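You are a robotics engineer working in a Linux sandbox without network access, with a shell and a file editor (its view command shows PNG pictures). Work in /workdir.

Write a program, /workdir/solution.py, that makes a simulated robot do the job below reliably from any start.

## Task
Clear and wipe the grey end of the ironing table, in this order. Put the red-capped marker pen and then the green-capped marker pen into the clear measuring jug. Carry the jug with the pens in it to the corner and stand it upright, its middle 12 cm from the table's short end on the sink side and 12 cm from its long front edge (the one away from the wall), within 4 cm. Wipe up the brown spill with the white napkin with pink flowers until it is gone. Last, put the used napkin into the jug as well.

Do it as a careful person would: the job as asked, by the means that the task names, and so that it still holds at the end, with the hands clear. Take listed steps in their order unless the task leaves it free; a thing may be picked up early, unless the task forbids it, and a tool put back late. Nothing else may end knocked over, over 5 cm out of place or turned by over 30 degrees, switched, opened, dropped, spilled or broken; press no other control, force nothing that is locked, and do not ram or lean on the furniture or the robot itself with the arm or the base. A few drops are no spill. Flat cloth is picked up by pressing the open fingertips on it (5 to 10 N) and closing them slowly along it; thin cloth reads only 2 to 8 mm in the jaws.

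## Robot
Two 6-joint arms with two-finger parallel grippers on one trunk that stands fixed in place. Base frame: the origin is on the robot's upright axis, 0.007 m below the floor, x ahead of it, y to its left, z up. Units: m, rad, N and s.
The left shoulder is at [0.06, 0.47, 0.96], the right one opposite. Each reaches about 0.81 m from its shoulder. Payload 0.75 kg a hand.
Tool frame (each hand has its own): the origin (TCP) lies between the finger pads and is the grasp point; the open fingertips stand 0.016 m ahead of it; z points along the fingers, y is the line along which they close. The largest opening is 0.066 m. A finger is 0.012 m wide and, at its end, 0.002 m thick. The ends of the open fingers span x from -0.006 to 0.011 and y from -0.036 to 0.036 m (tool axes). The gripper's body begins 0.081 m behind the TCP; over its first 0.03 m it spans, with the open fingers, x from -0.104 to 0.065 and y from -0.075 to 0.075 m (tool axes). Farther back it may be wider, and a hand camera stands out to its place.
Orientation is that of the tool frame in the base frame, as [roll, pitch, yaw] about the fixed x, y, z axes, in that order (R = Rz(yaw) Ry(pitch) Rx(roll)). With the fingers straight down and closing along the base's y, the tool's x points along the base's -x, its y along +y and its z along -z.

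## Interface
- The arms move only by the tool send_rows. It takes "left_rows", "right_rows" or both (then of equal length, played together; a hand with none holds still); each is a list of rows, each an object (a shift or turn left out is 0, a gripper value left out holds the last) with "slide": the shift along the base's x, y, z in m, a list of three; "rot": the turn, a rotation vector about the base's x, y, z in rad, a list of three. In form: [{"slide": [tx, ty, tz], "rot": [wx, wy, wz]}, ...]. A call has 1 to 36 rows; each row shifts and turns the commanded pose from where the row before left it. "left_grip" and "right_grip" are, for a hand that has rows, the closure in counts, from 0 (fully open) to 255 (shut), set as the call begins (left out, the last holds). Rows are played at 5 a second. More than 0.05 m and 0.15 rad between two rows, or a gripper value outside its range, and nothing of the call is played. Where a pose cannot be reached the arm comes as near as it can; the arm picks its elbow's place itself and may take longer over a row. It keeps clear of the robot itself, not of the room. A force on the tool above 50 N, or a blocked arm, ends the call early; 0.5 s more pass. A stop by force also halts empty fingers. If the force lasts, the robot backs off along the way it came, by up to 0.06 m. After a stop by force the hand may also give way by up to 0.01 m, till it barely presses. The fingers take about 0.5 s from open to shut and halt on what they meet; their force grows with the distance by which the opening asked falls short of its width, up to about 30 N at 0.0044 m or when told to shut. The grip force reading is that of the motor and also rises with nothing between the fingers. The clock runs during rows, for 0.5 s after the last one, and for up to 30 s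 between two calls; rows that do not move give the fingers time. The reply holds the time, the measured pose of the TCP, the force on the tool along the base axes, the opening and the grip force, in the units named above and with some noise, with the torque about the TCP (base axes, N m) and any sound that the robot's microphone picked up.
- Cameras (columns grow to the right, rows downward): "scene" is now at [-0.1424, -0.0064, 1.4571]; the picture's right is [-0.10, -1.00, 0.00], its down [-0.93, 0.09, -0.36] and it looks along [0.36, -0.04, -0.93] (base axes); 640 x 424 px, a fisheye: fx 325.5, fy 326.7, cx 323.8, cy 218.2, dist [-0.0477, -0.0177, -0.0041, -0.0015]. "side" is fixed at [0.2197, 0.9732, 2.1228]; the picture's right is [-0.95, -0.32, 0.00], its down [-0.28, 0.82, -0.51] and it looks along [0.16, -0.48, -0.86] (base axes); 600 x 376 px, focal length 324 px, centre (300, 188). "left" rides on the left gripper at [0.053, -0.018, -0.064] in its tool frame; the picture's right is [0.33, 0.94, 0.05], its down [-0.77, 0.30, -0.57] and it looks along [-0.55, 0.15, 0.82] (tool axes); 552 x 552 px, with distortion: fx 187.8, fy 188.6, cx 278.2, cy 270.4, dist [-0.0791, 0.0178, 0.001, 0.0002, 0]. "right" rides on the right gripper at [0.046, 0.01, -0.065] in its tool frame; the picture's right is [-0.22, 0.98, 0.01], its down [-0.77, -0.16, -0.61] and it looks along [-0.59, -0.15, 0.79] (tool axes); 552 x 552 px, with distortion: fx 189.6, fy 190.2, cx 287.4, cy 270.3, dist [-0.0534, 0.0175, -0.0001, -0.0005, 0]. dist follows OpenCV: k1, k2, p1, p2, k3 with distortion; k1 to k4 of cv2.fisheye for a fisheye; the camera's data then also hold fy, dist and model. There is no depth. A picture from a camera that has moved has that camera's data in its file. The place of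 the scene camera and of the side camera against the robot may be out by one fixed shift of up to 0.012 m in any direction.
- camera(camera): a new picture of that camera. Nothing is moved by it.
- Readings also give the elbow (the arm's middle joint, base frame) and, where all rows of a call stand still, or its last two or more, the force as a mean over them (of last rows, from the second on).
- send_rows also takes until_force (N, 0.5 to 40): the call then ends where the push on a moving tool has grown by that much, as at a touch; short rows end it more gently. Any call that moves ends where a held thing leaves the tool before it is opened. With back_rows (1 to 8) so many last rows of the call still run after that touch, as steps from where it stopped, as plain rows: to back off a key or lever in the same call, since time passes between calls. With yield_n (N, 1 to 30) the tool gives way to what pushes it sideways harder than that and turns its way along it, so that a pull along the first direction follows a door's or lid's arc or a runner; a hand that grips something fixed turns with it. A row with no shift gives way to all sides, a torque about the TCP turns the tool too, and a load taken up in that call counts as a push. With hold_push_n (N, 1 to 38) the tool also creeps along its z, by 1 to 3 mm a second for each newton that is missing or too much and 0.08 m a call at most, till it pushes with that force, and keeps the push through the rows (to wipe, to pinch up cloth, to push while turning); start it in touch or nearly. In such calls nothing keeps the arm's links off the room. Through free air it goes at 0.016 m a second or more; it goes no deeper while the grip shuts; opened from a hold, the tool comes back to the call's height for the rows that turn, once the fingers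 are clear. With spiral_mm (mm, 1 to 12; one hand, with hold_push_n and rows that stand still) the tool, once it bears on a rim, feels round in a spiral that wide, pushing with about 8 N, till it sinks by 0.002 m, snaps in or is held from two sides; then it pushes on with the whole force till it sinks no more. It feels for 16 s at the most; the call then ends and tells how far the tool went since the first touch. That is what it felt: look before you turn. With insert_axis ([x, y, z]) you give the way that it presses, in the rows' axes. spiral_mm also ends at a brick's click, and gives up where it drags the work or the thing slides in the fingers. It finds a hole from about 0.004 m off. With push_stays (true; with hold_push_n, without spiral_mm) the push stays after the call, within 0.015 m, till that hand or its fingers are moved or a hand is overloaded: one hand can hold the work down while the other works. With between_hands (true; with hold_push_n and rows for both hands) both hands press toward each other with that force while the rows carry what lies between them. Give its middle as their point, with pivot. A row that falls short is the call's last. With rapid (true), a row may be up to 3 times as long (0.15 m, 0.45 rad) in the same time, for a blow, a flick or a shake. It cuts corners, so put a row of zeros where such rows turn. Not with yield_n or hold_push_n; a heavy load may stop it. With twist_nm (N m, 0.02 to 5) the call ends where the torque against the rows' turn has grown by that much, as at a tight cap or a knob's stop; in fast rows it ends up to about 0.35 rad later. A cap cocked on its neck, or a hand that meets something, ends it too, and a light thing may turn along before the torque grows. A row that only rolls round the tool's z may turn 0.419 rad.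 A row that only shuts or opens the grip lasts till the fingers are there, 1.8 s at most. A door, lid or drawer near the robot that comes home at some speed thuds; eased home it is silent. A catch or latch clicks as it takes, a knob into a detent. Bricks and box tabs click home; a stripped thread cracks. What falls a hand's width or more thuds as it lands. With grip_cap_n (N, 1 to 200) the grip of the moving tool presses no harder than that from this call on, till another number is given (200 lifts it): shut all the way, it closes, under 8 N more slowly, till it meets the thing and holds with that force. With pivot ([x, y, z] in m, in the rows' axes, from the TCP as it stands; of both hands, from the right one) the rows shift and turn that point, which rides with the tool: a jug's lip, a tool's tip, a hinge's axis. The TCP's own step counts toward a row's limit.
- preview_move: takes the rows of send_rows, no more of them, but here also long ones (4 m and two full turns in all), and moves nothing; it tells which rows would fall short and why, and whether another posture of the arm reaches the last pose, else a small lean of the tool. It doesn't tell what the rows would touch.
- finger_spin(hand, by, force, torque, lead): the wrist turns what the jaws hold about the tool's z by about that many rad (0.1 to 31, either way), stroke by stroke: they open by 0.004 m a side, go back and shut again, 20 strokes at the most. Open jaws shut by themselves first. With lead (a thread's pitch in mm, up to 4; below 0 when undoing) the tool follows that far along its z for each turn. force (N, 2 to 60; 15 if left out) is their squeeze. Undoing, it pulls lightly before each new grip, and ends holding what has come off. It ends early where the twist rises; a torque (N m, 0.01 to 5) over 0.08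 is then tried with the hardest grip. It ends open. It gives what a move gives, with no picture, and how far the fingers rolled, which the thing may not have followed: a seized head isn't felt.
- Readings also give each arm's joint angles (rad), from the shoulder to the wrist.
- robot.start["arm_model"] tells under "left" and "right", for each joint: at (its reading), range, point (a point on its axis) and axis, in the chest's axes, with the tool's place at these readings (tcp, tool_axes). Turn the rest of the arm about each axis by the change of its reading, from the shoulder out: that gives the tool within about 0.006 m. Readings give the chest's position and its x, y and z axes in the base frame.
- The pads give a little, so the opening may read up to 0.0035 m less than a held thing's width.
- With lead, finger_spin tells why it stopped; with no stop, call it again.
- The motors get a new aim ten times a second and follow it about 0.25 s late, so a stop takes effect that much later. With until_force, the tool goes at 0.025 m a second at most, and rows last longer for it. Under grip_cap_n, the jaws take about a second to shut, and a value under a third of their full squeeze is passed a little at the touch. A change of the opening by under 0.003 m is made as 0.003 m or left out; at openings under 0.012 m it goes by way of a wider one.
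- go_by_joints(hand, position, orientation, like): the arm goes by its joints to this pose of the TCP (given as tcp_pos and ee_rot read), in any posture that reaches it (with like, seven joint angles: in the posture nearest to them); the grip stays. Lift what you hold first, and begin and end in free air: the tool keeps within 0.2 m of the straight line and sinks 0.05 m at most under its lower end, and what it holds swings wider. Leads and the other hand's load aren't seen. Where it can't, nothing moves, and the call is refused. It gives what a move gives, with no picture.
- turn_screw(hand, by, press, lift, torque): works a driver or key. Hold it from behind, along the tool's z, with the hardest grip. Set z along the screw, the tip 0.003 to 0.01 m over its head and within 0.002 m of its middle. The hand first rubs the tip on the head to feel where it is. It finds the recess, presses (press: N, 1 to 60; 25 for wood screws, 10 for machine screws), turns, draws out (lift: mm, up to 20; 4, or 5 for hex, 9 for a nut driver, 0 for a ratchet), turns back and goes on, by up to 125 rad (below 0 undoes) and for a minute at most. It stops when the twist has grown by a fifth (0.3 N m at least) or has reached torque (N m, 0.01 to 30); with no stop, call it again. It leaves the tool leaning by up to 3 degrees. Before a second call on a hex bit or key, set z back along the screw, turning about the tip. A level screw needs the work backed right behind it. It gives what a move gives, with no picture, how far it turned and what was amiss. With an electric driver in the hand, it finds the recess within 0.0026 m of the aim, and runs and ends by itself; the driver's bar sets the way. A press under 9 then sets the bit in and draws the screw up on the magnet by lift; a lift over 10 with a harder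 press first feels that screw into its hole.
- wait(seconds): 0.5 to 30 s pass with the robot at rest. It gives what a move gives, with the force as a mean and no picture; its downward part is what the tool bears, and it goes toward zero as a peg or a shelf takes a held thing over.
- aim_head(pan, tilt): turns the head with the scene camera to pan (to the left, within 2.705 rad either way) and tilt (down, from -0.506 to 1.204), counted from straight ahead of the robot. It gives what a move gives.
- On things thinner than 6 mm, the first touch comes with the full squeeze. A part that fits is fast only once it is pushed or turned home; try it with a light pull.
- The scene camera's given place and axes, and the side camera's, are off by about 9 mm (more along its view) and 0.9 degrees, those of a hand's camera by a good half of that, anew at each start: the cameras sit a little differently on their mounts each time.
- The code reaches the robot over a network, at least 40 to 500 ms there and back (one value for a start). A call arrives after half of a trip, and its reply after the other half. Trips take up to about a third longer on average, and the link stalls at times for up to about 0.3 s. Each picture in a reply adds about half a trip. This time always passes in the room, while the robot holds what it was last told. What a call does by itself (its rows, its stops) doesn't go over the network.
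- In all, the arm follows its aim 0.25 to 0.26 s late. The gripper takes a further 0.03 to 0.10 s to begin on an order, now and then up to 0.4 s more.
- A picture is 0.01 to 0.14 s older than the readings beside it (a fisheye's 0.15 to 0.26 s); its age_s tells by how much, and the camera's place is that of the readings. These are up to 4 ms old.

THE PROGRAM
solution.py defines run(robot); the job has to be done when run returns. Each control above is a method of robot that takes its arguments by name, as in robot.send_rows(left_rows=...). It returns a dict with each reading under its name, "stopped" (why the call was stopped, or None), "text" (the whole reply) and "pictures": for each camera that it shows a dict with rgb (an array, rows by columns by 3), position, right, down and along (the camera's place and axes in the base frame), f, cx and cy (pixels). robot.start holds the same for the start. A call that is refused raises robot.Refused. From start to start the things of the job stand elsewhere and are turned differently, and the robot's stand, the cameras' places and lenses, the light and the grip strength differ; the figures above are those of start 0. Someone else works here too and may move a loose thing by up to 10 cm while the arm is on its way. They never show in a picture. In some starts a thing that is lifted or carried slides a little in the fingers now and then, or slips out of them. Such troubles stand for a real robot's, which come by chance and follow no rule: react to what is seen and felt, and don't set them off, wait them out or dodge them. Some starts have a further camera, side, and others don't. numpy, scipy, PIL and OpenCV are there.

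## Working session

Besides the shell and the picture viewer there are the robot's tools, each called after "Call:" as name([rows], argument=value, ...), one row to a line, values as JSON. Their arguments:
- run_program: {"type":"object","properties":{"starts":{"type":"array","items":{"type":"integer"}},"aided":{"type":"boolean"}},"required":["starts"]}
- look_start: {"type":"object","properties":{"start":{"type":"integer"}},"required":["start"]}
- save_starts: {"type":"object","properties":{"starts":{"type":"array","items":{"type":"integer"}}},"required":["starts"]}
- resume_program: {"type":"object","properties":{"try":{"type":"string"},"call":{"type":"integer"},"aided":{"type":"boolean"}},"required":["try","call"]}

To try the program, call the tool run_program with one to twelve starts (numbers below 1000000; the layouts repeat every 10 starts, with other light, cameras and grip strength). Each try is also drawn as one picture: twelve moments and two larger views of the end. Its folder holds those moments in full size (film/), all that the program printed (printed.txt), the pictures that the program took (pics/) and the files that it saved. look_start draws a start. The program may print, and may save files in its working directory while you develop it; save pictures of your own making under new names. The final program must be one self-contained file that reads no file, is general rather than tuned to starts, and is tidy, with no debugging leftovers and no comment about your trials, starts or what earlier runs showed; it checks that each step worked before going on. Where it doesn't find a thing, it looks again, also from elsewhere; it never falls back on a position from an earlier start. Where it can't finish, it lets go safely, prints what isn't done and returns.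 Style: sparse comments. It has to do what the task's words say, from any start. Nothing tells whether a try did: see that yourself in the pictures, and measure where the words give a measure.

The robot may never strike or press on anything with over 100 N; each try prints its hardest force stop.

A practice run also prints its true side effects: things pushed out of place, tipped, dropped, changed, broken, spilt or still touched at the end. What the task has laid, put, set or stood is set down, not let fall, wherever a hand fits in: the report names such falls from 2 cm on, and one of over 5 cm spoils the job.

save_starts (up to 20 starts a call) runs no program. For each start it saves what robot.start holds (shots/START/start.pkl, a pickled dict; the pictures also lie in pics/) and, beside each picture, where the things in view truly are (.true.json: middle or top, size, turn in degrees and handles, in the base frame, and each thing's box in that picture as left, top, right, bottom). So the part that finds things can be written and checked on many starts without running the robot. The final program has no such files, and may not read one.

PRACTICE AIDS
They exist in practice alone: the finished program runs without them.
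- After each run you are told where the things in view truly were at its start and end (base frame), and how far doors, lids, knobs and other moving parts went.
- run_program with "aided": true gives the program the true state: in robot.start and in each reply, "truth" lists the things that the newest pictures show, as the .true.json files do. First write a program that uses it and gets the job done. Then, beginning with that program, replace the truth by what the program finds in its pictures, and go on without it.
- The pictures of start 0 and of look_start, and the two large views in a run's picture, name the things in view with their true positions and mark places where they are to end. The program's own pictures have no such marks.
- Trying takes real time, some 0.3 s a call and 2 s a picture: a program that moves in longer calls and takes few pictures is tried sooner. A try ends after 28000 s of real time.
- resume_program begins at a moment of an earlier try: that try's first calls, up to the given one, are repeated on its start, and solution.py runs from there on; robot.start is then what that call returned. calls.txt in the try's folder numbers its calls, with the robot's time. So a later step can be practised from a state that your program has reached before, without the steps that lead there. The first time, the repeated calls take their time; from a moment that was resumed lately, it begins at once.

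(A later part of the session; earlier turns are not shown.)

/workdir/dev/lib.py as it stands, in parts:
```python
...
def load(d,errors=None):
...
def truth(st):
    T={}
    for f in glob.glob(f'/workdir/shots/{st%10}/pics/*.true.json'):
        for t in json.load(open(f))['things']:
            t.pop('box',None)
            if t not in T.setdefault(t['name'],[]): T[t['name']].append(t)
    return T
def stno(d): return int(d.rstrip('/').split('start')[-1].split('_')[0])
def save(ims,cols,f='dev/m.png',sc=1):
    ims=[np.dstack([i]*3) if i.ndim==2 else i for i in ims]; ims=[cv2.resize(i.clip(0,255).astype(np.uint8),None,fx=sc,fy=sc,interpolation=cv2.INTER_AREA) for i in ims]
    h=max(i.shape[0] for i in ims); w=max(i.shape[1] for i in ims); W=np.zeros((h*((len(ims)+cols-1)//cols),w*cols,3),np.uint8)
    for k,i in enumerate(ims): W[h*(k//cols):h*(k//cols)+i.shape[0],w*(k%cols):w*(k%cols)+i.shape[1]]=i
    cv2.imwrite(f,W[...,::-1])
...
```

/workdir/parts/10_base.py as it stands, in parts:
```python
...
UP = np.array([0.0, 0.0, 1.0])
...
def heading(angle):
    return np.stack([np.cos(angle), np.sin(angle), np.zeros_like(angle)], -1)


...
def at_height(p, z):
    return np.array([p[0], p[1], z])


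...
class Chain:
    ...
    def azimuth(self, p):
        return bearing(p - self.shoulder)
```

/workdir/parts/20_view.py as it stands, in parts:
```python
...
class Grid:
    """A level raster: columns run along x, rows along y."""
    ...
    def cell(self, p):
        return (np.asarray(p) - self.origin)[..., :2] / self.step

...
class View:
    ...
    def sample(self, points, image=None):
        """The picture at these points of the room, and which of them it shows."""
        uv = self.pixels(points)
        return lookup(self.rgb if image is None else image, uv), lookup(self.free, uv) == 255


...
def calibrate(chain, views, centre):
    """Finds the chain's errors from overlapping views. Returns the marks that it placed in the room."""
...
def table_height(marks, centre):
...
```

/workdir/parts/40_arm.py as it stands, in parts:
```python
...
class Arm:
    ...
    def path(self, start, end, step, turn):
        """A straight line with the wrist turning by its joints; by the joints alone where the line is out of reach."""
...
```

Call:
run_program(starts=[10,1,2,3,4,5,6,7,8,9], aided=true)

```text
start 10: the program ran to its end; ended at 55 s after 32 calls; force stops 0; side effects: none; picture: runs/005_start10/film.png
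truly, at the start (base frame, m): marker pen middle [0.552, 0.609, 0.763], turned 153.0 degrees; measuring jug middle [0.417, 0.865, 0.821], turned -51.0 degrees; marker pen middle [0.605, 0.69, 0.763], turned 152.0 degrees; grey table corner top [0.457, 0.706, 0.755], turned -51.0 degrees; flowered napkin middle [0.754, 0.829, 0.755], its own corners [[0.557, 0.841, 0.755], [0.727, 0.646, 0.756], [0.932, 0.814, 0.755], [0.762, 1.009, 0.755]], 100% lying open; lint roller middle [0.61, -0.519, 0.857], turned -31.0 degrees; grimy old sponge middle [0.634, -0.671, 0.847]; small brass cash box key middle [0.414, -0.825, 0.861], turned -51.0 degrees; cash box lock middle [0.43, -0.84, 0.86], turned to -0.0 degrees (shut 0.0, open 90.0)
truly, at the end (base frame, m): marker pen middle [0.552, 0.609, 0.763], turned 153.0 degrees; measuring jug middle [0.417, 0.865, 0.821], turned -51.0 degrees; marker pen middle [0.605, 0.69, 0.763], turned 152.0 degrees; grey table corner top [0.457, 0.706, 0.755], turned -51.0 degrees; flowered napkin middle [0.754, 0.829, 0.755], its own corners [[0.557, 0.841, 0.755], [0.727, 0.646, 0.756], [0.932, 0.814, 0.755], [0.762, 1.009, 0.755]], 100% lying open; left brass key middle [0.309, 1.133, 0.756], turned to -60.0 degrees (shut -60.0, open 60.0); lint roller middle [0.61, -0.519, 0.857], turned -31.0 degrees; bunch of keys middle [0.293, 1.152, 0.758], turned -34.0 degrees; right brass key middle [0.335, 1.15, 0.756], turned to -60.0 degrees (shut -60.0, open 60.0); folded blue jersey middle [0.584, 1.078, 0.837]; grimy old sponge middle [0.634, -0.671, 0.847]; folded brown cloth middle [0.617, 1.07, 0.859], its own corners [[0.45, 1.074, 0.86], [0.456, 1.071, 0.861], [0.459, 1.073, 0.863], [0.461, 1.08, 0.864]], 27% lying open; folded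 teal batik headscarf middle [0.624, 1.065, 0.866], its own corners [[0.471, 1.072, 0.866], [0.475, 1.068, 0.868], [0.478, 1.07, 0.87], [0.481, 1.076, 0.87]], 27% lying open; folded white shirt middle [0.587, 1.085, 0.799]; folded beige trousers middle [0.59, 1.072, 0.768]; small brass cash box key middle [0.414, -0.825, 0.861], turned -51.0 degrees
truly, parts that move: cash box lock turns from 0 (shut) to 90 (open) degrees: -0 at the start, -0 to -0 on the way, -0 at the end; left brass key turns from -60 (shut) to 60 (open) degrees: -60 at the start, -60 to -60 on the way, -60 at the end; right brass key turns from -60 (shut) to 60 (open) degrees: -60 at the start, -60 to -60 on the way, -60 at the end

start 1: the program ran to its end; ended at 66 s after 32 calls; force stops 0; side effects: none; picture: runs/005_start1/film.png
truly, at the start (base frame, m): marker pen middle [0.442, 0.667, 0.755], turned 142.0 degrees; measuring jug middle [0.235, 0.878, 0.818], turned -52.0 degrees; marker pen middle [0.446, 0.752, 0.755], turned -11.0 degrees; grey table corner top [0.291, 0.736, 0.746], turned -40.0 degrees; flowered napkin middle [0.557, 0.918, 0.747], its own corners [[0.36, 0.889, 0.747], [0.568, 0.732, 0.747], [0.735, 0.94, 0.747], [0.527, 1.096, 0.747]], 100% lying open; lint roller middle [0.694, -0.434, 0.848], turned -20.0 degrees; grimy old sponge middle [0.749, -0.579, 0.838]
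truly, at the end (base frame, m): marker pen middle [0.442, 0.667, 0.755], turned 142.0 degrees; measuring jug middle [0.235, 0.878, 0.818], turned -52.0 degrees; marker pen middle [0.446, 0.752, 0.755], turned -11.0 degrees; grey table corner top [0.291, 0.736, 0.746], turned -40.0 degrees; flowered napkin middle [0.557, 0.918, 0.747], its own corners [[0.36, 0.889, 0.747], [0.568, 0.732, 0.747], [0.735, 0.94, 0.747], [0.527, 1.096, 0.747]], 100% lying open; left brass key middle [0.053, 1.034, 0.748], turned to -60.0 degrees (shut -60.0, open 60.0); right brass key middle [0.078, 1.054, 0.748], turned to -60.0 degrees (shut -60.0, open 60.0); bunch of keys middle [0.036, 1.052, 0.75], turned -29.0 degrees; folded blue jersey middle [0.338, 1.127, 0.828]; folded brown cloth middle [0.372, 1.126, 0.851], its own corners [[0.208, 1.096, 0.851], [0.214, 1.093, 0.853], [0.217, 1.096, 0.855], [0.218, 1.103, 0.856]], 27% lying open; folded teal batik headscarf middle [0.38, 1.122, 0.857], its own corners [[0.228, 1.097, 0.858], [0.233, 1.095, 0.86], [0.236, 1.097, 0.861], [0.237, 1.104, 0.862]], 27% lying open; folded white shirt middle [0.34, 1.135, 0.79]; folded beige trousers middle [0.345, 1.123, 0.759]; lint roller middle [0.694, -0.434, 0.848], turned -20.0 degrees; grimy old sponge middle [0.749, -0.579, 0.838]
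truly, parts that move: right brass key turns from -60 (shut) to 60 (open) degrees: -60 at the start, -60 to -60 on the way, -60 at the end; left brass key turns from -60 (shut) to 60 (open) degrees: -60 at the start, -60 to -60 on the way, -60 at the end; spray nozzle turns from 0 (shut) to 90 (open) degrees: 90 at the start, 90 to 90 on the way, 90 at the end

start 2: the program ran to its end; ended at 62 s after 32 calls; force stops 0; side effects: none; picture: runs/005_start2/film.png
truly, at the start (base frame, m): marker pen middle [0.509, 0.711, 0.825], turned 164.0 degrees; measuring jug middle [0.288, 1.013, 0.897], turned -152.0 degrees; marker pen middle [0.562, 0.805, 0.825], turned 146.0 degrees; grey table corner top [0.376, 0.834, 0.815], turned -49.0 degrees; flowered napkin middle [0.694, 0.985, 0.816], its own corners [[0.477, 0.987, 0.816], [0.675, 0.783, 0.816], [0.89, 0.978, 0.816], [0.693, 1.182, 0.816]], 100% lying open; lint roller middle [0.61, -0.497, 0.928], turned -29.0 degrees; small brass cash box key middle [0.404, -0.832, 0.937], turned -49.0 degrees
truly, at the end (base frame, m): marker pen middle [0.509, 0.711, 0.825], turned 164.0 degrees; measuring jug middle [0.288, 1.013, 0.897], turned -152.0 degrees; marker pen middle [0.562, 0.805, 0.825], turned 146.0 degrees; grey table corner top [0.376, 0.834, 0.815], turned -49.0 degrees; flowered napkin middle [0.694, 0.985, 0.816], its own corners [[0.477, 0.987, 0.816], [0.675, 0.783, 0.816], [0.89, 0.978, 0.816], [0.693, 1.182, 0.816]], 100% lying open; left brass key middle [0.208, 1.189, 0.817], turned to -60.0 degrees (shut -60.0, open 60.0); right brass key middle [0.241, 1.2, 0.817], turned to -60.0 degrees (shut -60.0, open 60.0); bunch of keys middle [0.197, 1.213,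 0.819], turned -49.0 degrees; folded blue jersey middle [0.494, 1.248, 0.905]; folded brown cloth middle [0.531, 1.241, 0.929], its own corners [[0.348, 1.236, 0.93], [0.355, 1.232, 0.932], [0.358, 1.235, 0.934], [0.361, 1.242, 0.935]], 26% lying open; folded teal batik headscarf middle [0.539, 1.235, 0.936], its own corners [[0.371, 1.234, 0.937], [0.376, 1.23, 0.939], [0.379, 1.233, 0.941], [0.382, 1.239, 0.942]], 27% lying open; folded white shirt middle [0.497, 1.256, 0.864]; lint roller middle [0.61, -0.497, 0.928], turned -29.0 degrees; folded beige trousers middle [0.501, 1.242, 0.83]; small brass cash box key middle [0.404, -0.832, 0.937], turned -49.0 degrees
truly, parts that move: left brass key turns from -60 (shut) to 60 (open) degrees: -60 at the start, -60 to -60 on the way, -60 at the end; right brass key turns from -60 (shut) to 60 (open) degrees: -60 at the start, -60 to -60 on the way, -60 at the end

start 3: the program ran to its end; ended at 56 s after 32 calls; force stops 0; side effects: none; picture: runs/005_start3/film.png
truly, at the start (base frame, m): marker pen middle [0.5, 0.582, 0.837], turned 99.0 degrees; measuring jug middle [0.274, 0.881, 0.908], turned -171.0 degrees; marker pen middle [0.525, 0.664, 0.837], turned -49.0 degrees; grey table corner top [0.347, 0.719, 0.827], turned -50.0 degrees; flowered napkin middle [0.672, 0.864, 0.828], its own corners [[0.453, 0.872, 0.828], [0.648, 0.661, 0.828], [0.869, 0.853, 0.828], [0.675, 1.064, 0.828]], 100% lying open; lint roller middle [0.554, -0.629, 0.941], turned -30.0 degrees
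truly, at the end (base frame, m): marker pen middle [0.5, 0.582, 0.837], turned 99.0 degrees; measuring jug middle [0.274, 0.881, 0.908], turned -171.0 degrees; marker pen middle [0.525, 0.664, 0.837], turned -49.0 degrees; grey table corner top [0.347, 0.719, 0.827], turned -50.0 degrees; flowered napkin middle [0.672, 0.864, 0.828], its own corners [[0.453, 0.872, 0.828], [0.648, 0.661, 0.828], [0.869, 0.853, 0.828], [0.675, 1.064, 0.828]], 100% lying open; bunch of keys middle [0.216, 1.182, 0.831], turned 6.0 degrees; left brass key middle [0.243, 1.177, 0.829], turned to -60.0 degrees (shut -60.0, open 60.0); folded blue jersey middle [0.476, 1.134, 0.917]; right brass key middle [0.253, 1.211, 0.829], turned to -60.0 degrees (shut -60.0, open 60.0); lint roller middle [0.554, -0.629, 0.941], turned -30.0 degrees; folded brown cloth middle [0.513, 1.126, 0.942], its own corners [[0.329, 1.125, 0.943], [0.335, 1.121, 0.945], [0.338, 1.124, 0.947], [0.341, 1.132, 0.948]], 26% lying open; folded teal batik headscarf middle [0.52, 1.12, 0.949], its own corners [[0.351, 1.123, 0.95], [0.356, 1.119, 0.952], [0.36, 1.121, 0.954], [0.363, 1.128, 0.955]], 27% lying open; folded white shirt middle [0.479, 1.142, 0.876]; folded beige trousers middle [0.483, 1.128, 0.842]
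truly, parts that move: left brass key turns from -60 (shut) to 60 (open) degrees: -60 at the start, -60 to -60 on the way, -60 at the end; right brass key turns from -60 (shut) to 60 (open) degrees: -60 at the start, -60 to -60 on the way, -60 at the end

start 4: the program ran to its end; ended at 61 s after 32 calls; force stops 0; side effects: none; picture: runs/005_start4/film.png
truly, at the start (base frame, m): marker pen middle [0.454, 0.637, 0.772], turned -37.0 degrees; measuring jug middle [0.259, 0.897, 0.834], turned -44.0 degrees; marker pen middle [0.516, 0.707, 0.772], turned 127.0 degrees; grey table corner top [0.321, 0.743, 0.764], turned -44.0 degrees; flowered napkin middle [0.603, 0.905, 0.764], its own corners [[0.403, 0.892, 0.764], [0.6, 0.718, 0.765], [0.785, 0.914, 0.764], [0.587, 1.088, 0.764]], 100% lying open
truly, at the end (base frame, m): marker pen middle [0.454, 0.637, 0.772], turned -37.0 degrees; measuring jug middle [0.259, 0.897, 0.834], turned -44.0 degrees; marker pen middle [0.516, 0.707, 0.772], turned 127.0 degrees; grey table corner top [0.321, 0.743, 0.764], turned -44.0 degrees; flowered napkin middle [0.603, 0.905, 0.764], its own corners [[0.403, 0.892, 0.764], [0.6, 0.718, 0.765], [0.785, 0.914, 0.764], [0.587, 1.088, 0.764]], 100% lying open; left brass key middle [0.111, 1.125, 0.765], turned to -60.0 degrees (shut -60.0, open 60.0); right brass key middle [0.136, 1.144, 0.765], turned to -60.0 degrees (shut -60.0, open 60.0); bunch of keys middle [0.094, 1.144, 0.767], turned -32.0 degrees; folded blue jersey middle [0.399, 1.134, 0.847]; folded brown cloth middle [0.433, 1.13, 0.87], its own corners [[0.265, 1.112, 0.87], [0.271, 1.109, 0.872], [0.274, 1.112, 0.874], [0.276, 1.119, 0.875]], 27% lying open; folded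 teal batik headscarf middle [0.441, 1.126, 0.876], its own corners [[0.286, 1.112, 0.877], [0.291, 1.109, 0.879], [0.294, 1.111, 0.88], [0.296, 1.118, 0.881]], 27% lying open; folded white shirt middle [0.401, 1.141, 0.809]; folded beige trousers middle [0.406, 1.129, 0.777]
truly, parts that move: left brass key turns from -60 (shut) to 60 (open) degrees: -60 at the start, -60 to -60 on the way, -60 at the end; right brass key turns from -60 (shut) to 60 (open) degrees: -60 at the start, -60 to -60 on the way, -60 at the end

start 5: the program ran to its end; ended at 68 s after 32 calls; force stops 0; side effects: none; picture: runs/005_start5/film.png
truly, at the start (base frame, m): marker pen middle [0.485, 0.73, 0.762], turned -42.0 degrees; measuring jug middle [0.308, 0.941, 0.825], turned -42.0 degrees; marker pen middle [0.53, 0.806, 0.762], turned -158.0 degrees; grey table corner top [0.373, 0.792, 0.753], turned -42.0 degrees; flowered napkin middle [0.646, 0.963, 0.754], its own corners [[0.449, 0.942, 0.754], [0.65, 0.777, 0.754], [0.825, 0.977, 0.754], [0.624, 1.142, 0.754]], 100% lying open
truly, at the end (base frame, m): marker pen middle [0.485, 0.73, 0.762], turned -42.0 degrees; measuring jug middle [0.308, 0.941, 0.825], turned -42.0 degrees; marker pen middle [0.53, 0.806, 0.762], turned -158.0 degrees; grey table corner top [0.373, 0.792, 0.753], turned -42.0 degrees; flowered napkin middle [0.646, 0.963, 0.754], its own corners [[0.449, 0.942, 0.754], [0.65, 0.777, 0.754], [0.825, 0.977, 0.754], [0.624, 1.142, 0.754]], 100% lying open; right brass key middle [0.181, 1.172, 0.755], turned to -60.0 degrees (shut -60.0, open 60.0); left brass key middle [0.152, 1.184, 0.755], turned to -60.0 degrees (shut -60.0, open 60.0); bunch of keys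 middle [0.16, 1.208, 0.757], turned -91.0 degrees; folded blue jersey middle [0.437, 1.181, 0.836]; folded brown cloth middle [0.471, 1.178, 0.858], its own corners [[0.305, 1.155, 0.859], [0.312, 1.152, 0.86], [0.314, 1.155, 0.862], [0.316, 1.162, 0.863]], 27% lying open; folded teal batik headscarf middle [0.478, 1.174, 0.865], its own corners [[0.326, 1.155, 0.865], [0.331, 1.152, 0.867], [0.334, 1.155, 0.869], [0.336, 1.161, 0.869]], 27% lying open; folded white shirt middle [0.439, 1.188, 0.798]; folded beige trousers middle [0.444, 1.176, 0.767]
truly, parts that move: right brass key turns from -60 (shut) to 60 (open) degrees: -60 at the start, -60 to -60 on the way, -60 at the end; left brass key turns from -60 (shut) to 60 (open) degrees: -60 at the start, -60 to -60 on the way, -60 at the end

start 6: the program ran to its end; ended at 55 s after 32 calls; force stops 0; side effects: none; picture: runs/005_start6/film.png
truly, at the start (base frame, m): marker pen middle [0.558, 0.724, 0.746], turned -15.0 degrees; measuring jug middle [0.319, 0.93, 0.804], turned -142.0 degrees; marker pen middle [0.579, 0.787, 0.746], turned -39.0 degrees; grey table corner top [0.419, 0.783, 0.738], turned -39.0 degrees; flowered napkin middle [0.676, 0.964, 0.738], its own corners [[0.485, 0.933, 0.738], [0.69, 0.783, 0.739], [0.849, 0.988, 0.738], [0.645, 1.137, 0.738]], 100% lying open; small brass cash box key middle [0.7, -0.681, 0.845], turned -39.0 degrees
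truly, at the end (base frame, m): marker pen middle [0.558, 0.724, 0.746], turned -15.0 degrees; measuring jug middle [0.319, 0.93, 0.804], turned -142.0 degrees; marker pen middle [0.579, 0.787, 0.746], turned -39.0 degrees; grey table corner top [0.419, 0.783, 0.738], turned -39.0 degrees; flowered napkin middle [0.676, 0.964, 0.738], its own corners [[0.485, 0.933, 0.738], [0.69, 0.783, 0.739], [0.849, 0.988, 0.738], [0.645, 1.137, 0.738]], 100% lying open; right brass key middle [0.211, 1.049, 0.739], turned to -60.0 degrees (shut -60.0, open 60.0); bunch of keys middle [0.189, 1.083, 0.741], turned -89.0 degrees; folded blue jersey middle [0.46, 1.165, 0.818]; folded brown cloth middle [0.493, 1.164, 0.84], its own corners [[0.334, 1.132, 0.841], [0.34, 1.13, 0.842], [0.342, 1.133, 0.844], [0.343, 1.14, 0.845]], 27% lying open; folded teal batik headscarf middle [0.501, 1.161, 0.847], its own corners [[0.354, 1.134, 0.847], [0.359, 1.132, 0.849], [0.361, 1.134, 0.85], [0.363, 1.14, 0.851]], 27% lying open; folded white shirt middle [0.462, 1.172, 0.781]; folded beige trousers middle [0.467, 1.16, 0.751]; small brass cash box key middle [0.7, -0.681, 0.845], turned -39.0 degrees
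truly, parts that move: right brass key turns from -60 (shut) to 60 (open) degrees: -60 at the start, -60 to -60 on the way, -60 at the end; left brass key turns from -60 (shut) to 60 (open) degrees: -60 at the start, -60 to -60 on the way, -60 at the end

start 7: the program ran to its end; ended at 65 s after 32 calls; force stops 0; side effects: none; picture: runs/005_start7/film.png
truly, at the start (base frame, m): marker pen middle [0.477, 0.626, 0.739], turned -45.0 degrees; measuring jug middle [0.258, 0.898, 0.804], turned 133.0 degrees; marker pen middle [0.5, 0.732, 0.739], turned 157.0 degrees; grey table corner top [0.352, 0.73, 0.73], turned -43.0 degrees; flowered napkin middle [0.623, 0.89, 0.731], its own corners [[0.43, 0.875, 0.731], [0.622, 0.709, 0.731], [0.798, 0.9, 0.731], [0.606, 1.066, 0.731]], 100% lying open; lint roller middle [0.668, -0.436, 0.831], turned -23.0 degrees; grimy old sponge middle [0.712, -0.581, 0.821]; cash box lid middle [0.584, -0.822, 0.881], turned to -0.0 degrees (shut 0.0, open 105.0)
truly, at the end (base frame, m): marker pen middle [0.477, 0.626, 0.739], turned -45.0 degrees; measuring jug middle [0.258, 0.898, 0.804], turned 133.0 degrees; marker pen middle [0.5, 0.732, 0.739], turned 157.0 degrees; grey table corner top [0.352, 0.73, 0.73], turned -43.0 degrees; flowered napkin middle [0.623, 0.89, 0.731], its own corners [[0.43, 0.875, 0.731], [0.622, 0.709, 0.731], [0.798, 0.9, 0.731], [0.606, 1.066, 0.731]], 100% lying open; bunch of keys middle [0.157, 1.063, 0.734], turned 12.0 degrees; left brass key middle [0.182, 1.061, 0.732], turned to -60.0 degrees (shut -60.0, open 60.0); right brass key middle [0.187, 1.091, 0.732], turned to -60.0 degrees (shut -60.0, open 60.0); folded blue jersey middle [0.424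, 1.109, 0.811]; folded brown cloth middle [0.457, 1.105, 0.833], its own corners [[0.295, 1.087, 0.833], [0.301, 1.084, 0.835], [0.304, 1.086, 0.837], [0.305, 1.093, 0.838]], 27% lying open; folded teal batik headscarf middle [0.464, 1.101, 0.839], its own corners [[0.315, 1.087, 0.84], [0.32, 1.084, 0.841], [0.323, 1.086, 0.843], [0.324, 1.092, 0.844]], 27% lying open; lint roller middle [0.668, -0.436, 0.831], turned -23.0 degrees; folded white shirt middle [0.426, 1.116, 0.774]; folded beige trousers middle [0.431, 1.104, 0.743]; grimy old sponge middle [0.712, -0.581, 0.821]; cash box lid middle [0.584, -0.822, 0.881], turned to -0.0 degrees (shut 0.0, open 105.0)
truly, parts that move: cash box lid turns from 0 (shut) to 105 (open) degrees: -0 at the start, -0 to -0 on the way, -0 at the end; left brass key turns from -60 (shut) to 60 (open) degrees: -60 at the start, -60 to -60 on the way, -60 at the end; right brass key turns from -60 (shut) to 60 (open) degrees: -60 at the start, -60 to -60 on the way, -60 at the end

start 8: the program ran to its end; ended at 64 s after 32 calls; force stops 0; side effects: none; picture: runs/005_start8/film.png
truly, at the start (base frame, m): marker pen middle [0.485, 0.602, 0.743], turned -58.0 degrees; measuring jug middle [0.288, 0.862, 0.803], turned -81.0 degrees; marker pen middle [0.531, 0.671, 0.743], turned -22.0 degrees; grey table corner top [0.353, 0.699, 0.734], turned -49.0 degrees; flowered napkin middle [0.641, 0.836, 0.735], its own corners [[0.445, 0.838, 0.735], [0.624, 0.653, 0.735], [0.818, 0.83, 0.735], [0.639, 1.014, 0.735]], 100% lying open; lint roller middle [0.567, -0.503, 0.834], turned -29.0 degrees; grimy old sponge middle [0.598, -0.653, 0.826]; small brass cash box key middle [0.382,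 -0.81, 0.843], turned -49.0 degrees; cash box lock middle [0.399, -0.825, 0.842], turned to -0.0 degrees (shut 0.0, open 90.0); sponge middle [0.689, -0.699, 0.826]; cash box lid middle [0.447, -0.884, 0.886], turned to -0.0 degrees (shut 0.0, open 105.0)
truly, at the end (base frame, m): marker pen middle [0.485, 0.602, 0.743], turned -58.0 degrees; measuring jug middle [0.288, 0.862, 0.803], turned -81.0 degrees; marker pen middle [0.531, 0.671, 0.743], turned -22.0 degrees; grey table corner top [0.353, 0.699, 0.734], turned -49.0 degrees; flowered napkin middle [0.641, 0.836, 0.735], its own corners [[0.445, 0.838, 0.735], [0.624, 0.653, 0.735], [0.818, 0.83, 0.735], [0.639, 1.014, 0.735]], 100% lying open; bunch of keys middle [0.202, 1.051, 0.738], turned 4.0 degrees; left brass key middle [0.226, 1.046, 0.736], turned to -60.0 degrees (shut -60.0, open 60.0); right brass key middle [0.236, 1.075, 0.736], turned to -60.0 degrees (shut -60.0, open 60.0); lint roller middle [0.567, -0.503, 0.834], turned -29.0 degrees; grimy old sponge middle [0.598, -0.653, 0.826]; folded blue jersey middle [0.46, 1.073, 0.816]; folded brown cloth middle [0.492, 1.067, 0.838], its own corners [[0.328, 1.063, 0.838], [0.334, 1.06, 0.84], [0.336, 1.062, 0.842], [0.339, 1.069, 0.843]], 27% lying open; folded teal batik headscarf middle [0.5, 1.062, 0.844], its own corners [[0.348, 1.061, 0.845], [0.353, 1.058, 0.846], [0.356, 1.06, 0.848], [0.358, 1.066, 0.849]], 27% lying open; folded white shirt middle [0.462, 1.081, 0.778]; folded beige trousers middle [0.466, 1.068, 0.748]; small brass cash box key middle [0.382, -0.81, 0.843], turned -49.0 degrees
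truly, parts that move: cash box lock turns from 0 (shut) to 90 (open) degrees: -0 at the start, -0 to -0 on the way, -0 at the end; cash box lid turns from 0 (shut) to 105 (open) degrees: -0 at the start, -0 to -0 on the way, -0 at the end; left brass key turns from -60 (shut) to 60 (open) degrees: -60 at the start, -60 to -60 on the way, -60 at the end; right brass key turns from -60 (shut) to 60 (open) degrees: -60 at the start, -60 to -60 on the way, -60 at the end

start 9: the program ran to its end; ended at 57 s after 32 calls; force stops 0; side effects: jug was dragged, not carried; picture: runs/005_start9/film.png
truly, at the start (base frame, m): marker pen middle [0.394, 0.719, 0.837], turned 164.0 degrees; measuring jug middle [0.205, 0.953, 0.907], turned -44.0 degrees; marker pen middle [0.466, 0.788, 0.837], turned -61.0 degrees; grey table corner top [0.274, 0.785, 0.828], turned -44.0 degrees; flowered napkin middle [0.582, 0.966, 0.828], its own corners [[0.362, 0.95, 0.828], [0.581, 0.76, 0.829], [0.781, 0.977, 0.828], [0.563, 1.166, 0.828]], 100% lying open; lint roller middle [0.631, -0.541, 0.939], turned -24.0 degrees
truly, at the end (base frame, m): marker pen middle [0.394, 0.719, 0.837], turned 164.0 degrees; measuring jug middle [0.175, 0.899, 0.907], turned -41.0 degrees; marker pen middle [0.466, 0.788, 0.837], turned -61.0 degrees; grey table corner top [0.274, 0.785, 0.828], turned -44.0 degrees; flowered napkin middle [0.582, 0.966, 0.828], its own corners [[0.362, 0.95, 0.828], [0.581, 0.76, 0.829], [0.781, 0.977, 0.828], [0.563, 1.166, 0.828]], 100% lying open; left brass key middle [0.021, 1.155, 0.829], turned to -60.0 degrees (shut -60.0, open 60.0); right brass key middle [0.054, 1.167, 0.829], turned to -60.0 degrees (shut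 -60.0, open 60.0); bunch of keys middle [0.009, 1.18, 0.832], turned -49.0 degrees; folded blue jersey middle [0.357, 1.215, 0.918]; folded brown cloth middle [0.394, 1.211, 0.943], its own corners [[0.21, 1.19, 0.944], [0.217, 1.187, 0.946], [0.22, 1.189, 0.948], [0.222, 1.197, 0.949]], 26% lying open; folded teal batik headscarf middle [0.403, 1.206, 0.95], its own corners [[0.233, 1.19, 0.951], [0.238, 1.187, 0.953], [0.242, 1.189, 0.955], [0.244, 1.196, 0.956]], 27% lying open; folded white shirt middle [0.359, 1.223, 0.877]; folded beige trousers middle [0.364, 1.209, 0.843]; lint roller middle [0.631, -0.541, 0.939], turned -24.0 degrees
truly, parts that move: right brass key turns from -60 (shut) to 60 (open) degrees: -60 at the start, -60 to -60 on the way, -60 at the end; left brass key turns from -60 (shut) to 60 (open) degrees: -60 at the start, -60 to -60 on the way, -60 at the end
```

```bash
cd /workdir; grep CAL runs/005*/dbg.txt | cut -c1-220
```

```text
runs/005_start1/dbg.txt:[10] CAL 60 [-0.   -0.34 -0.44  1.39 -0.51 -5.5  -0.31  0.05  0.06] [-0.8 -1.2 -1.2] 0.7526 0.746 1.877
runs/005_start1/dbg.txt:[26] CAL 812 [-0.   -0.43 -0.17  1.43 -0.88 -5.53 -0.63  0.2   0.09] [ 2.4 -4.2 -3.2] 0.7533 0.746 10.4289
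runs/005_start10/dbg.txt:[10] CAL 86 [ 0.   -1.27  0.01  3.09 -3.26  4.49  0.   -0.61 -0.12] [-13.1  21.5   3.7] 0.7815 0.755 1.8802
runs/005_start10/dbg.txt:[26] CAL 233 [-0.   -0.9  -0.47  2.64 -4.14  1.78  0.01 -0.21 -0.07] [1.6 1.4 5.2] 0.7697 0.755 8.4097
runs/005_start2/dbg.txt:[10] CAL 118 [ 0.   -0.47  0.48  3.11  1.26  0.72  0.03  0.25 -0.02] [-2.2  4.   3.4] 0.8249 0.815 1.7411
runs/005_start2/dbg.txt:[26] CAL 571 [-0.   -0.44  0.5   3.23  1.02  0.56 -0.12  0.31 -0.04] [-2.7  4.6  6.4] 0.8211 0.815 10.2688
runs/005_start3/dbg.txt:[10] CAL 57 [-0.   -0.04 -0.21 -3.39 -1.69 -1.46 -0.3   0.29 -0.02] [6.7 6.5 0. ] 0.8241 0.827 2.634
runs/005_start3/dbg.txt:[26] CAL 569 [-0.    0.08 -0.49 -3.48 -1.18 -1.43 -0.32  0.3  -0.01] [ 6.1  5.  -5.4] 0.8291 0.827 8.6897
runs/005_start4/dbg.txt:[10] CAL 173 [-0.    0.1   0.24 -0.94  3.41 -3.39 -0.26 -0.77  0.03] [-8.5  3.5  2.7] 0.7689 0.764 1.8797
runs/005_start4/dbg.txt:[26] CAL 816 [-0.    0.21 -0.1  -0.6   3.33 -3.95 -0.82 -0.41  0.05] [-6.6  2.5  8.5] 0.7657 0.764 12.6957
runs/005_start5/dbg.txt:[10] CAL 101 [-0.    0.35 -0.31  3.75 -1.14 -3.85  0.34 -0.15  0.03] [-2.1  3.5 -3.2] 0.7519 0.753 2.1618
runs/005_start5/dbg.txt:[26] CAL 848 [-0.    0.41 -0.24  3.71 -1.07 -3.78  0.35 -0.29  0.07] [ 1.   2.2 -5.3] 0.7552 0.753 14.1416
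runs/005_start6/dbg.txt:[10] CAL 56 [ 0.    0.41 -0.16  1.83  0.59 -3.8   0.15  0.03  0.02] [ 1.4  2.9 -2.5] 0.7319 0.738 3.9343
runs/005_start6/dbg.txt:[26] CAL 477 [ 0.    0.33  0.02  1.98  0.73 -3.68 -0.18 -0.15  0.03] [ 5.3  0.6 -7.5] 0.7378 0.738 7.2923
runs/005_start7/dbg.txt:[10] CAL 251 [-0.    0.19 -0.23  2.14  0.42 -3.53 -0.04  0.66  0.02] [ 4.8  2.  -3.2] 0.7252 0.73 2.1878
runs/005_start7/dbg.txt:[26] CAL 1177 [-0.   -0.08  0.12  2.24  0.54 -3.61 -0.12  0.46 -0.13] [  7.    2.  -10.7] 0.7335 0.73 12.8467
runs/005_start8/dbg.txt:[10] CAL 82 [-0.    0.36 -0.16 -3.36 -1.43 -2.76  0.22  0.    0.04] [-0.  -3.2 -2.2] 0.7284 0.734 2.0403
runs/005_start8/dbg.txt:[26] CAL 699 [-0.    0.43 -0.46 -3.47 -0.86 -2.73  0.35  0.03  0.12] [-1.5 -4.5 -4.5] 0.7337 0.734 8.6206
runs/005_start9/dbg.txt:[10] CAL 120 [-0.    0.09 -0.33  2.19 -2.75  0.47  0.12  0.79 -0.03] [ 2.3  6.2 -2.8] 0.84 0.828 1.6662
runs/005_start9/dbg.txt:[26] CAL 728 [ 0.    0.17 -0.24  2.27 -2.67  0.11  0.02  0.46 -0.07] [-4.2  5.2  3.7] 0.8313 0.828 9.3349
```

```bash
cd /workdir; cat >> dev/lib.py <<'E'
def loadcal(d,n=12):
    f=d+'/cal.pkl'
    if not os.path.exists(f):
        log,ch,V,S=load(d); T=truth(stno(d)); c=at_height(ch.shoulder+0.62*heading(ch.azimuth(np.array(T['flowered napkin'][0]['centre']))),T['grey table corner'][0]['top'][2])
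        M=calibrate(ch,V[:n],c); pickle.dump((ch.errors,M,at_height(c,table_height(M,c))),open(f,'wb'))
    e,M,c=pickle.load(open(f,'rb')); return (*load(d,e),M,c)
D5=[f'runs/005_start{i}' for i in (10,1,2,3,4,5,6,7,8,9)]
E
cat > dev/t1.py <<'E'
from lib import *
import warnings; warnings.simplefilter('ignore')
ims=[]
for d in D5:
    log,ch,V,S,M,c=loadcal(d); g=Grid(c-0.1*heading(ch.azimuth(c)-.5),.42,.002)
    A=[v.sample(g.points) for v in V[:12]]; X=np.array([np.where(s[...,None],r,np.nan) for r,s in A],np.float32)
    im=np.nan_to_num(np.nanmedian(X,0)).astype(np.uint8).copy(); T=truth(stno(d)); t=T['grey table corner'][0]; s=t['size'][0]/.4; u=heading(np.radians(t['yaw'])); v=np.cross(UP,u)
    for p in [t['top']+.2455*s*u-.146*s*v]+[q['centre'] for q in T['marker pen']+T['measuring jug']]+T['flowered napkin'][0]['corners']: cv2.circle(im,g.cell(p).astype(int),2,(255,255,0),-1)
    ims.append(im[::-1])
save(ims,4)
E
python3 dev/t1.py
```

```text
(no output)
```

View /workdir/dev/m.png

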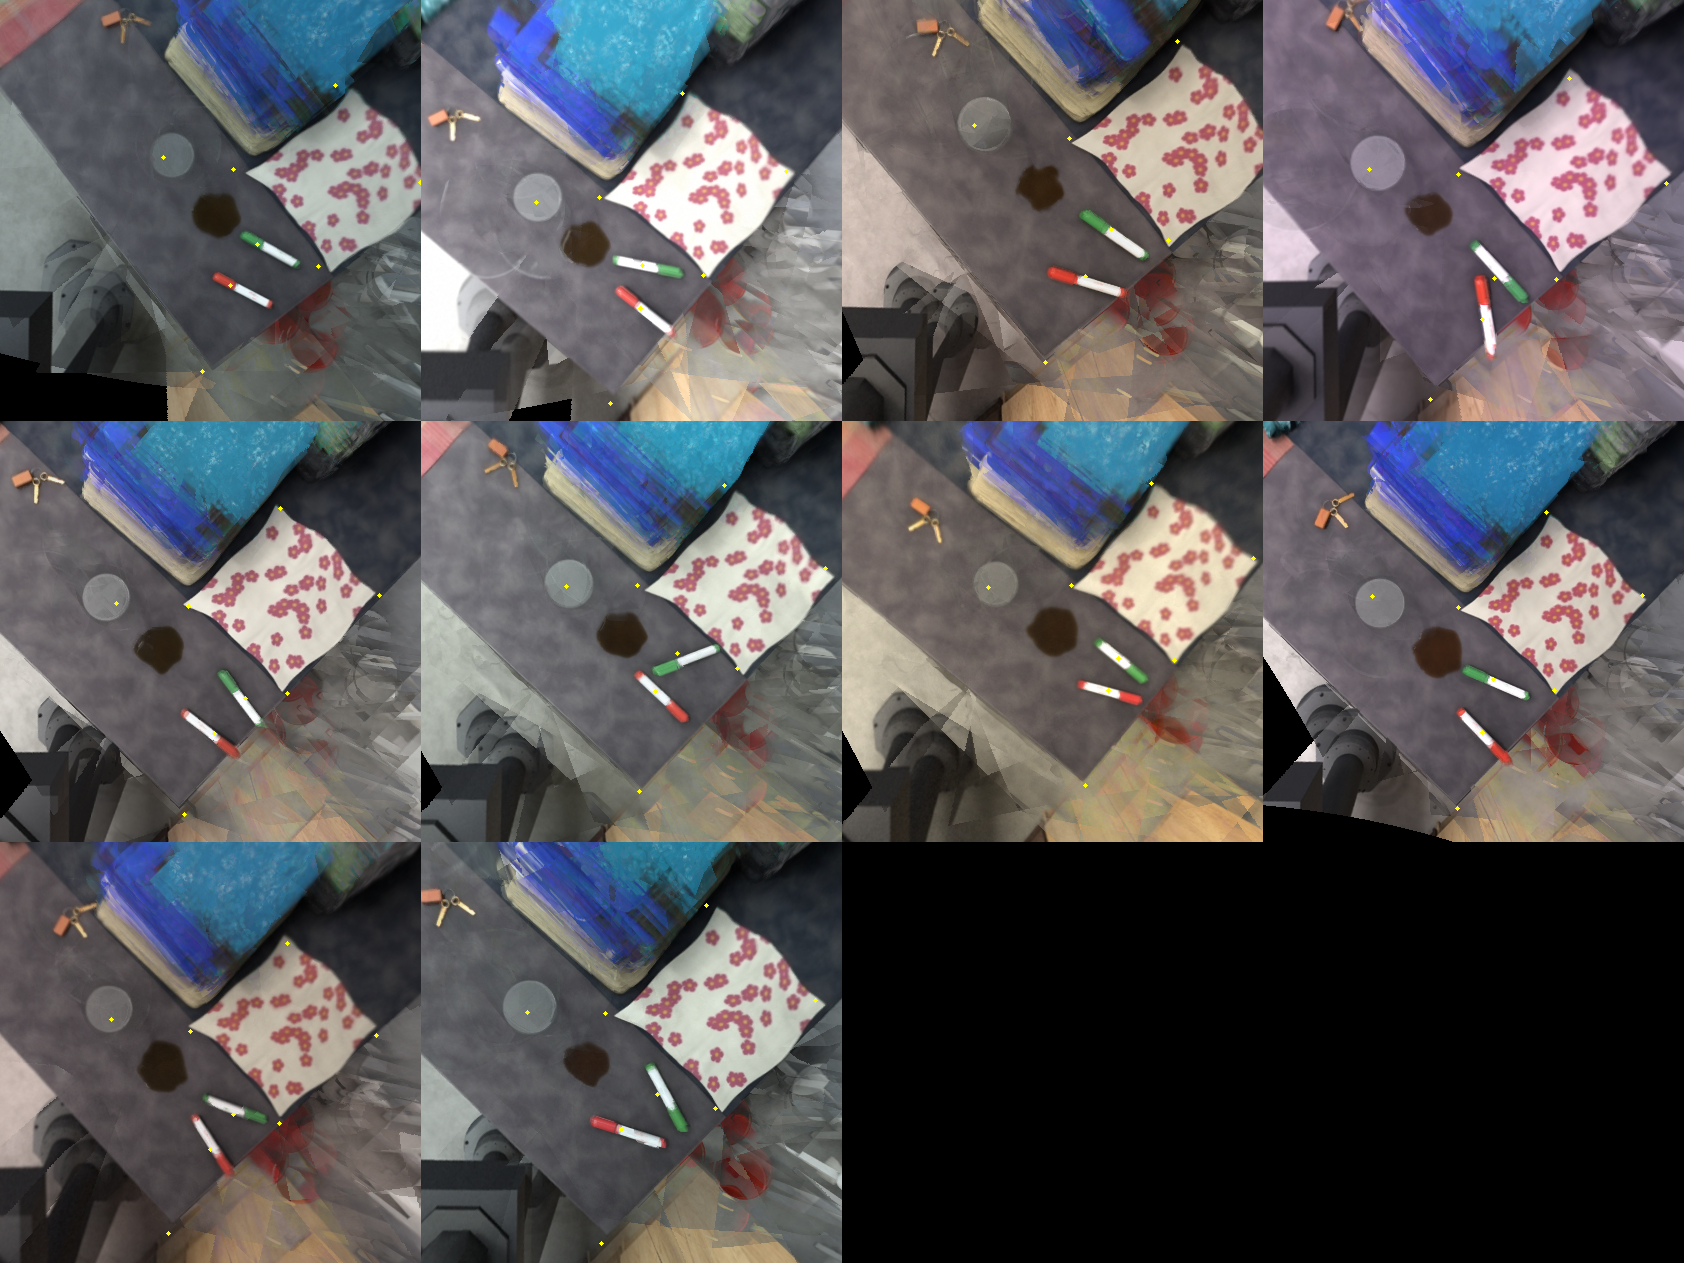

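```bash
cd /workdir; cat > dev/t1.py <<'E'
from lib import *
import warnings; warnings.simplefilter('ignore')
ims=[];ims2=[];ims3=[]
for d in D5:
    log,ch,V,S,M,c=loadcal(d); T=truth(stno(d)); j=T['measuring jug'][0]; H=j['size'][2]; yaw=np.radians(j['yaw'])
    V=V[:12] if stno(d)==9 else V
    t=T['grey table corner'][0]; g=Grid(at_height(t['top'],c[2])-.07*heading(np.radians(t['yaw']+90)),.03,.003)
    cols=[np.median(r[s],0)[1] for r,s in (v.sample(g.points) for v in V) if s.any()]
    L=[cv2.GaussianBlur(np.log(v.rgb.astype(np.float32).mean(2)+10),(0,0),.8) for v in V]
    a=heading(np.linspace(0,2*np.pi,60,endpoint=False))
    def base(x):
        p=at_height(x,c[2]+.003); o=[]
        for v,l in zip(V,L):
            r,s=v.sample(p+np.array([x[2]-.003,x[2]+.003])[:,None,None]*a,l); o.append((r[0]-r[1]).clip(-.15,.15)[s.all(0)])
        return -np.concatenate(o).mean()
    x0=min(([j['centre'][0]+dx,j['centre'][1]+dy,.33*H] for dx in np.arange(-.04,.04,.008) for dy in np.arange(-.04,.04,.008)),key=base)
    b=minimize(base,x0,method='Nelder-Mead',options=dict(initial_simplex=x0+np.vstack([np.zeros(3),.003*np.eye(3)])))
    def rim(x):
        p=at_height(x,c[2]+x[3]); o=[]
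        for v,l in zip(V,L):
            r,s=v.sample(p+np.array([x[2]-.004,x[2],x[2]+.004])[:,None,None]*a,l); o.append((r[1]-(r[0]+r[2])/2).clip(-.15,.15)[s.all(0)])
        return -np.concatenate(o).mean()
    x0=np.r_[b.x[:2],.405*H,H]; r=minimize(rim,x0,method='Nelder-Mead',options=dict(initial_simplex=x0+np.vstack([np.zeros(4),.002*np.eye(4)])))
    print(stno(d),H,'base',round(b.x[2]/H,3),round(-b.fun,3),'rim',r.x[2:]/H,round(-r.fun,3),(r.x[:2]-b.x[:2])*1e3,np.array(cols).astype(int))
    u=heading(yaw); w=np.cross(UP,u); p=at_height(r.x,c[2]); k=np.linspace(-1,1,301)*H*.75
    def fuse(P):
        X=np.array([np.where(s[...,None],r,np.nan) for r,s in (v.sample(P) for v in V)],np.float32); return np.nan_to_num(np.nanmean(X,0))
    ims.append(fuse(p+r.x[3]*UP+k[None,:,None]*u-k[:,None,None]*w)); ims2.append(fuse(p+.5*H*UP+k[None,:,None]*u-k[:,None,None]*UP)); ims3.append(fuse(p+.88*H*UP+k[None,:,None]*u-k[:,None,None]*w))
o=[]
for I in (ims,ims3,ims2):
    m=np.mean(I,0); m=cv2.resize(128+8*(m-cv2.GaussianBlur(m,(0,0),20)),None,fx=2,fy=2)
    for q in range(-7,8): m[301+40*q,::6]=255; m[::6,301+40*q]=255
    o.append(m)
save(o,3)
E
python3 dev/t1.py
```

```text
10 0.133 base 0.325 0.109 rim [0.391 1.023] 0.008 [-0.114  1.196] [79 79 63 68 78 77 79]
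1 0.144 base 0.329 0.126 rim [0.416 1.007] 0.022 [ 1.258 -1.603] [117 112 120]
2 0.163 base 0.331 0.106 rim [0.387 1.017] 0.021 [ 1.864 -2.82 ] [92 87 77 88 82 89 99 94 78]
3 0.162 base 0.332 0.127 rim [0.406 0.985] 0.098 [-1.948  1.548] [103  96  91  87 104  94 103]
4 0.14 base 0.329 0.129 rim [0.407 0.985] 0.105 [-3.058  0.455] [ 95  95  81  89  87 113  93  89]
5 0.143 base 0.33 0.116 rim [0.407 0.993] 0.101 [-1.548  0.231] [108 100  89  89 107 113  97  78  98]
6 0.132 base 0.334 0.118 rim [0.408 0.999] 0.099 [-0.8    0.148] [ 93  93  87  77 101  90 101  85]
7 0.147 base 0.33 0.129 rim [0.404 0.984] 0.117 [-1.44   0.016] [ 90  95  92  83  97 105  83]
8 0.138 base 0.336 0.135 rim [0.404 0.993] 0.103 [-1.246  1.061] [74 69 69 69 81 81 76]
9 0.158 base 0.331 0.143 rim [0.407 0.993] 0.115 [-1.797 -0.763] [78 81 75 83 86 94]
```

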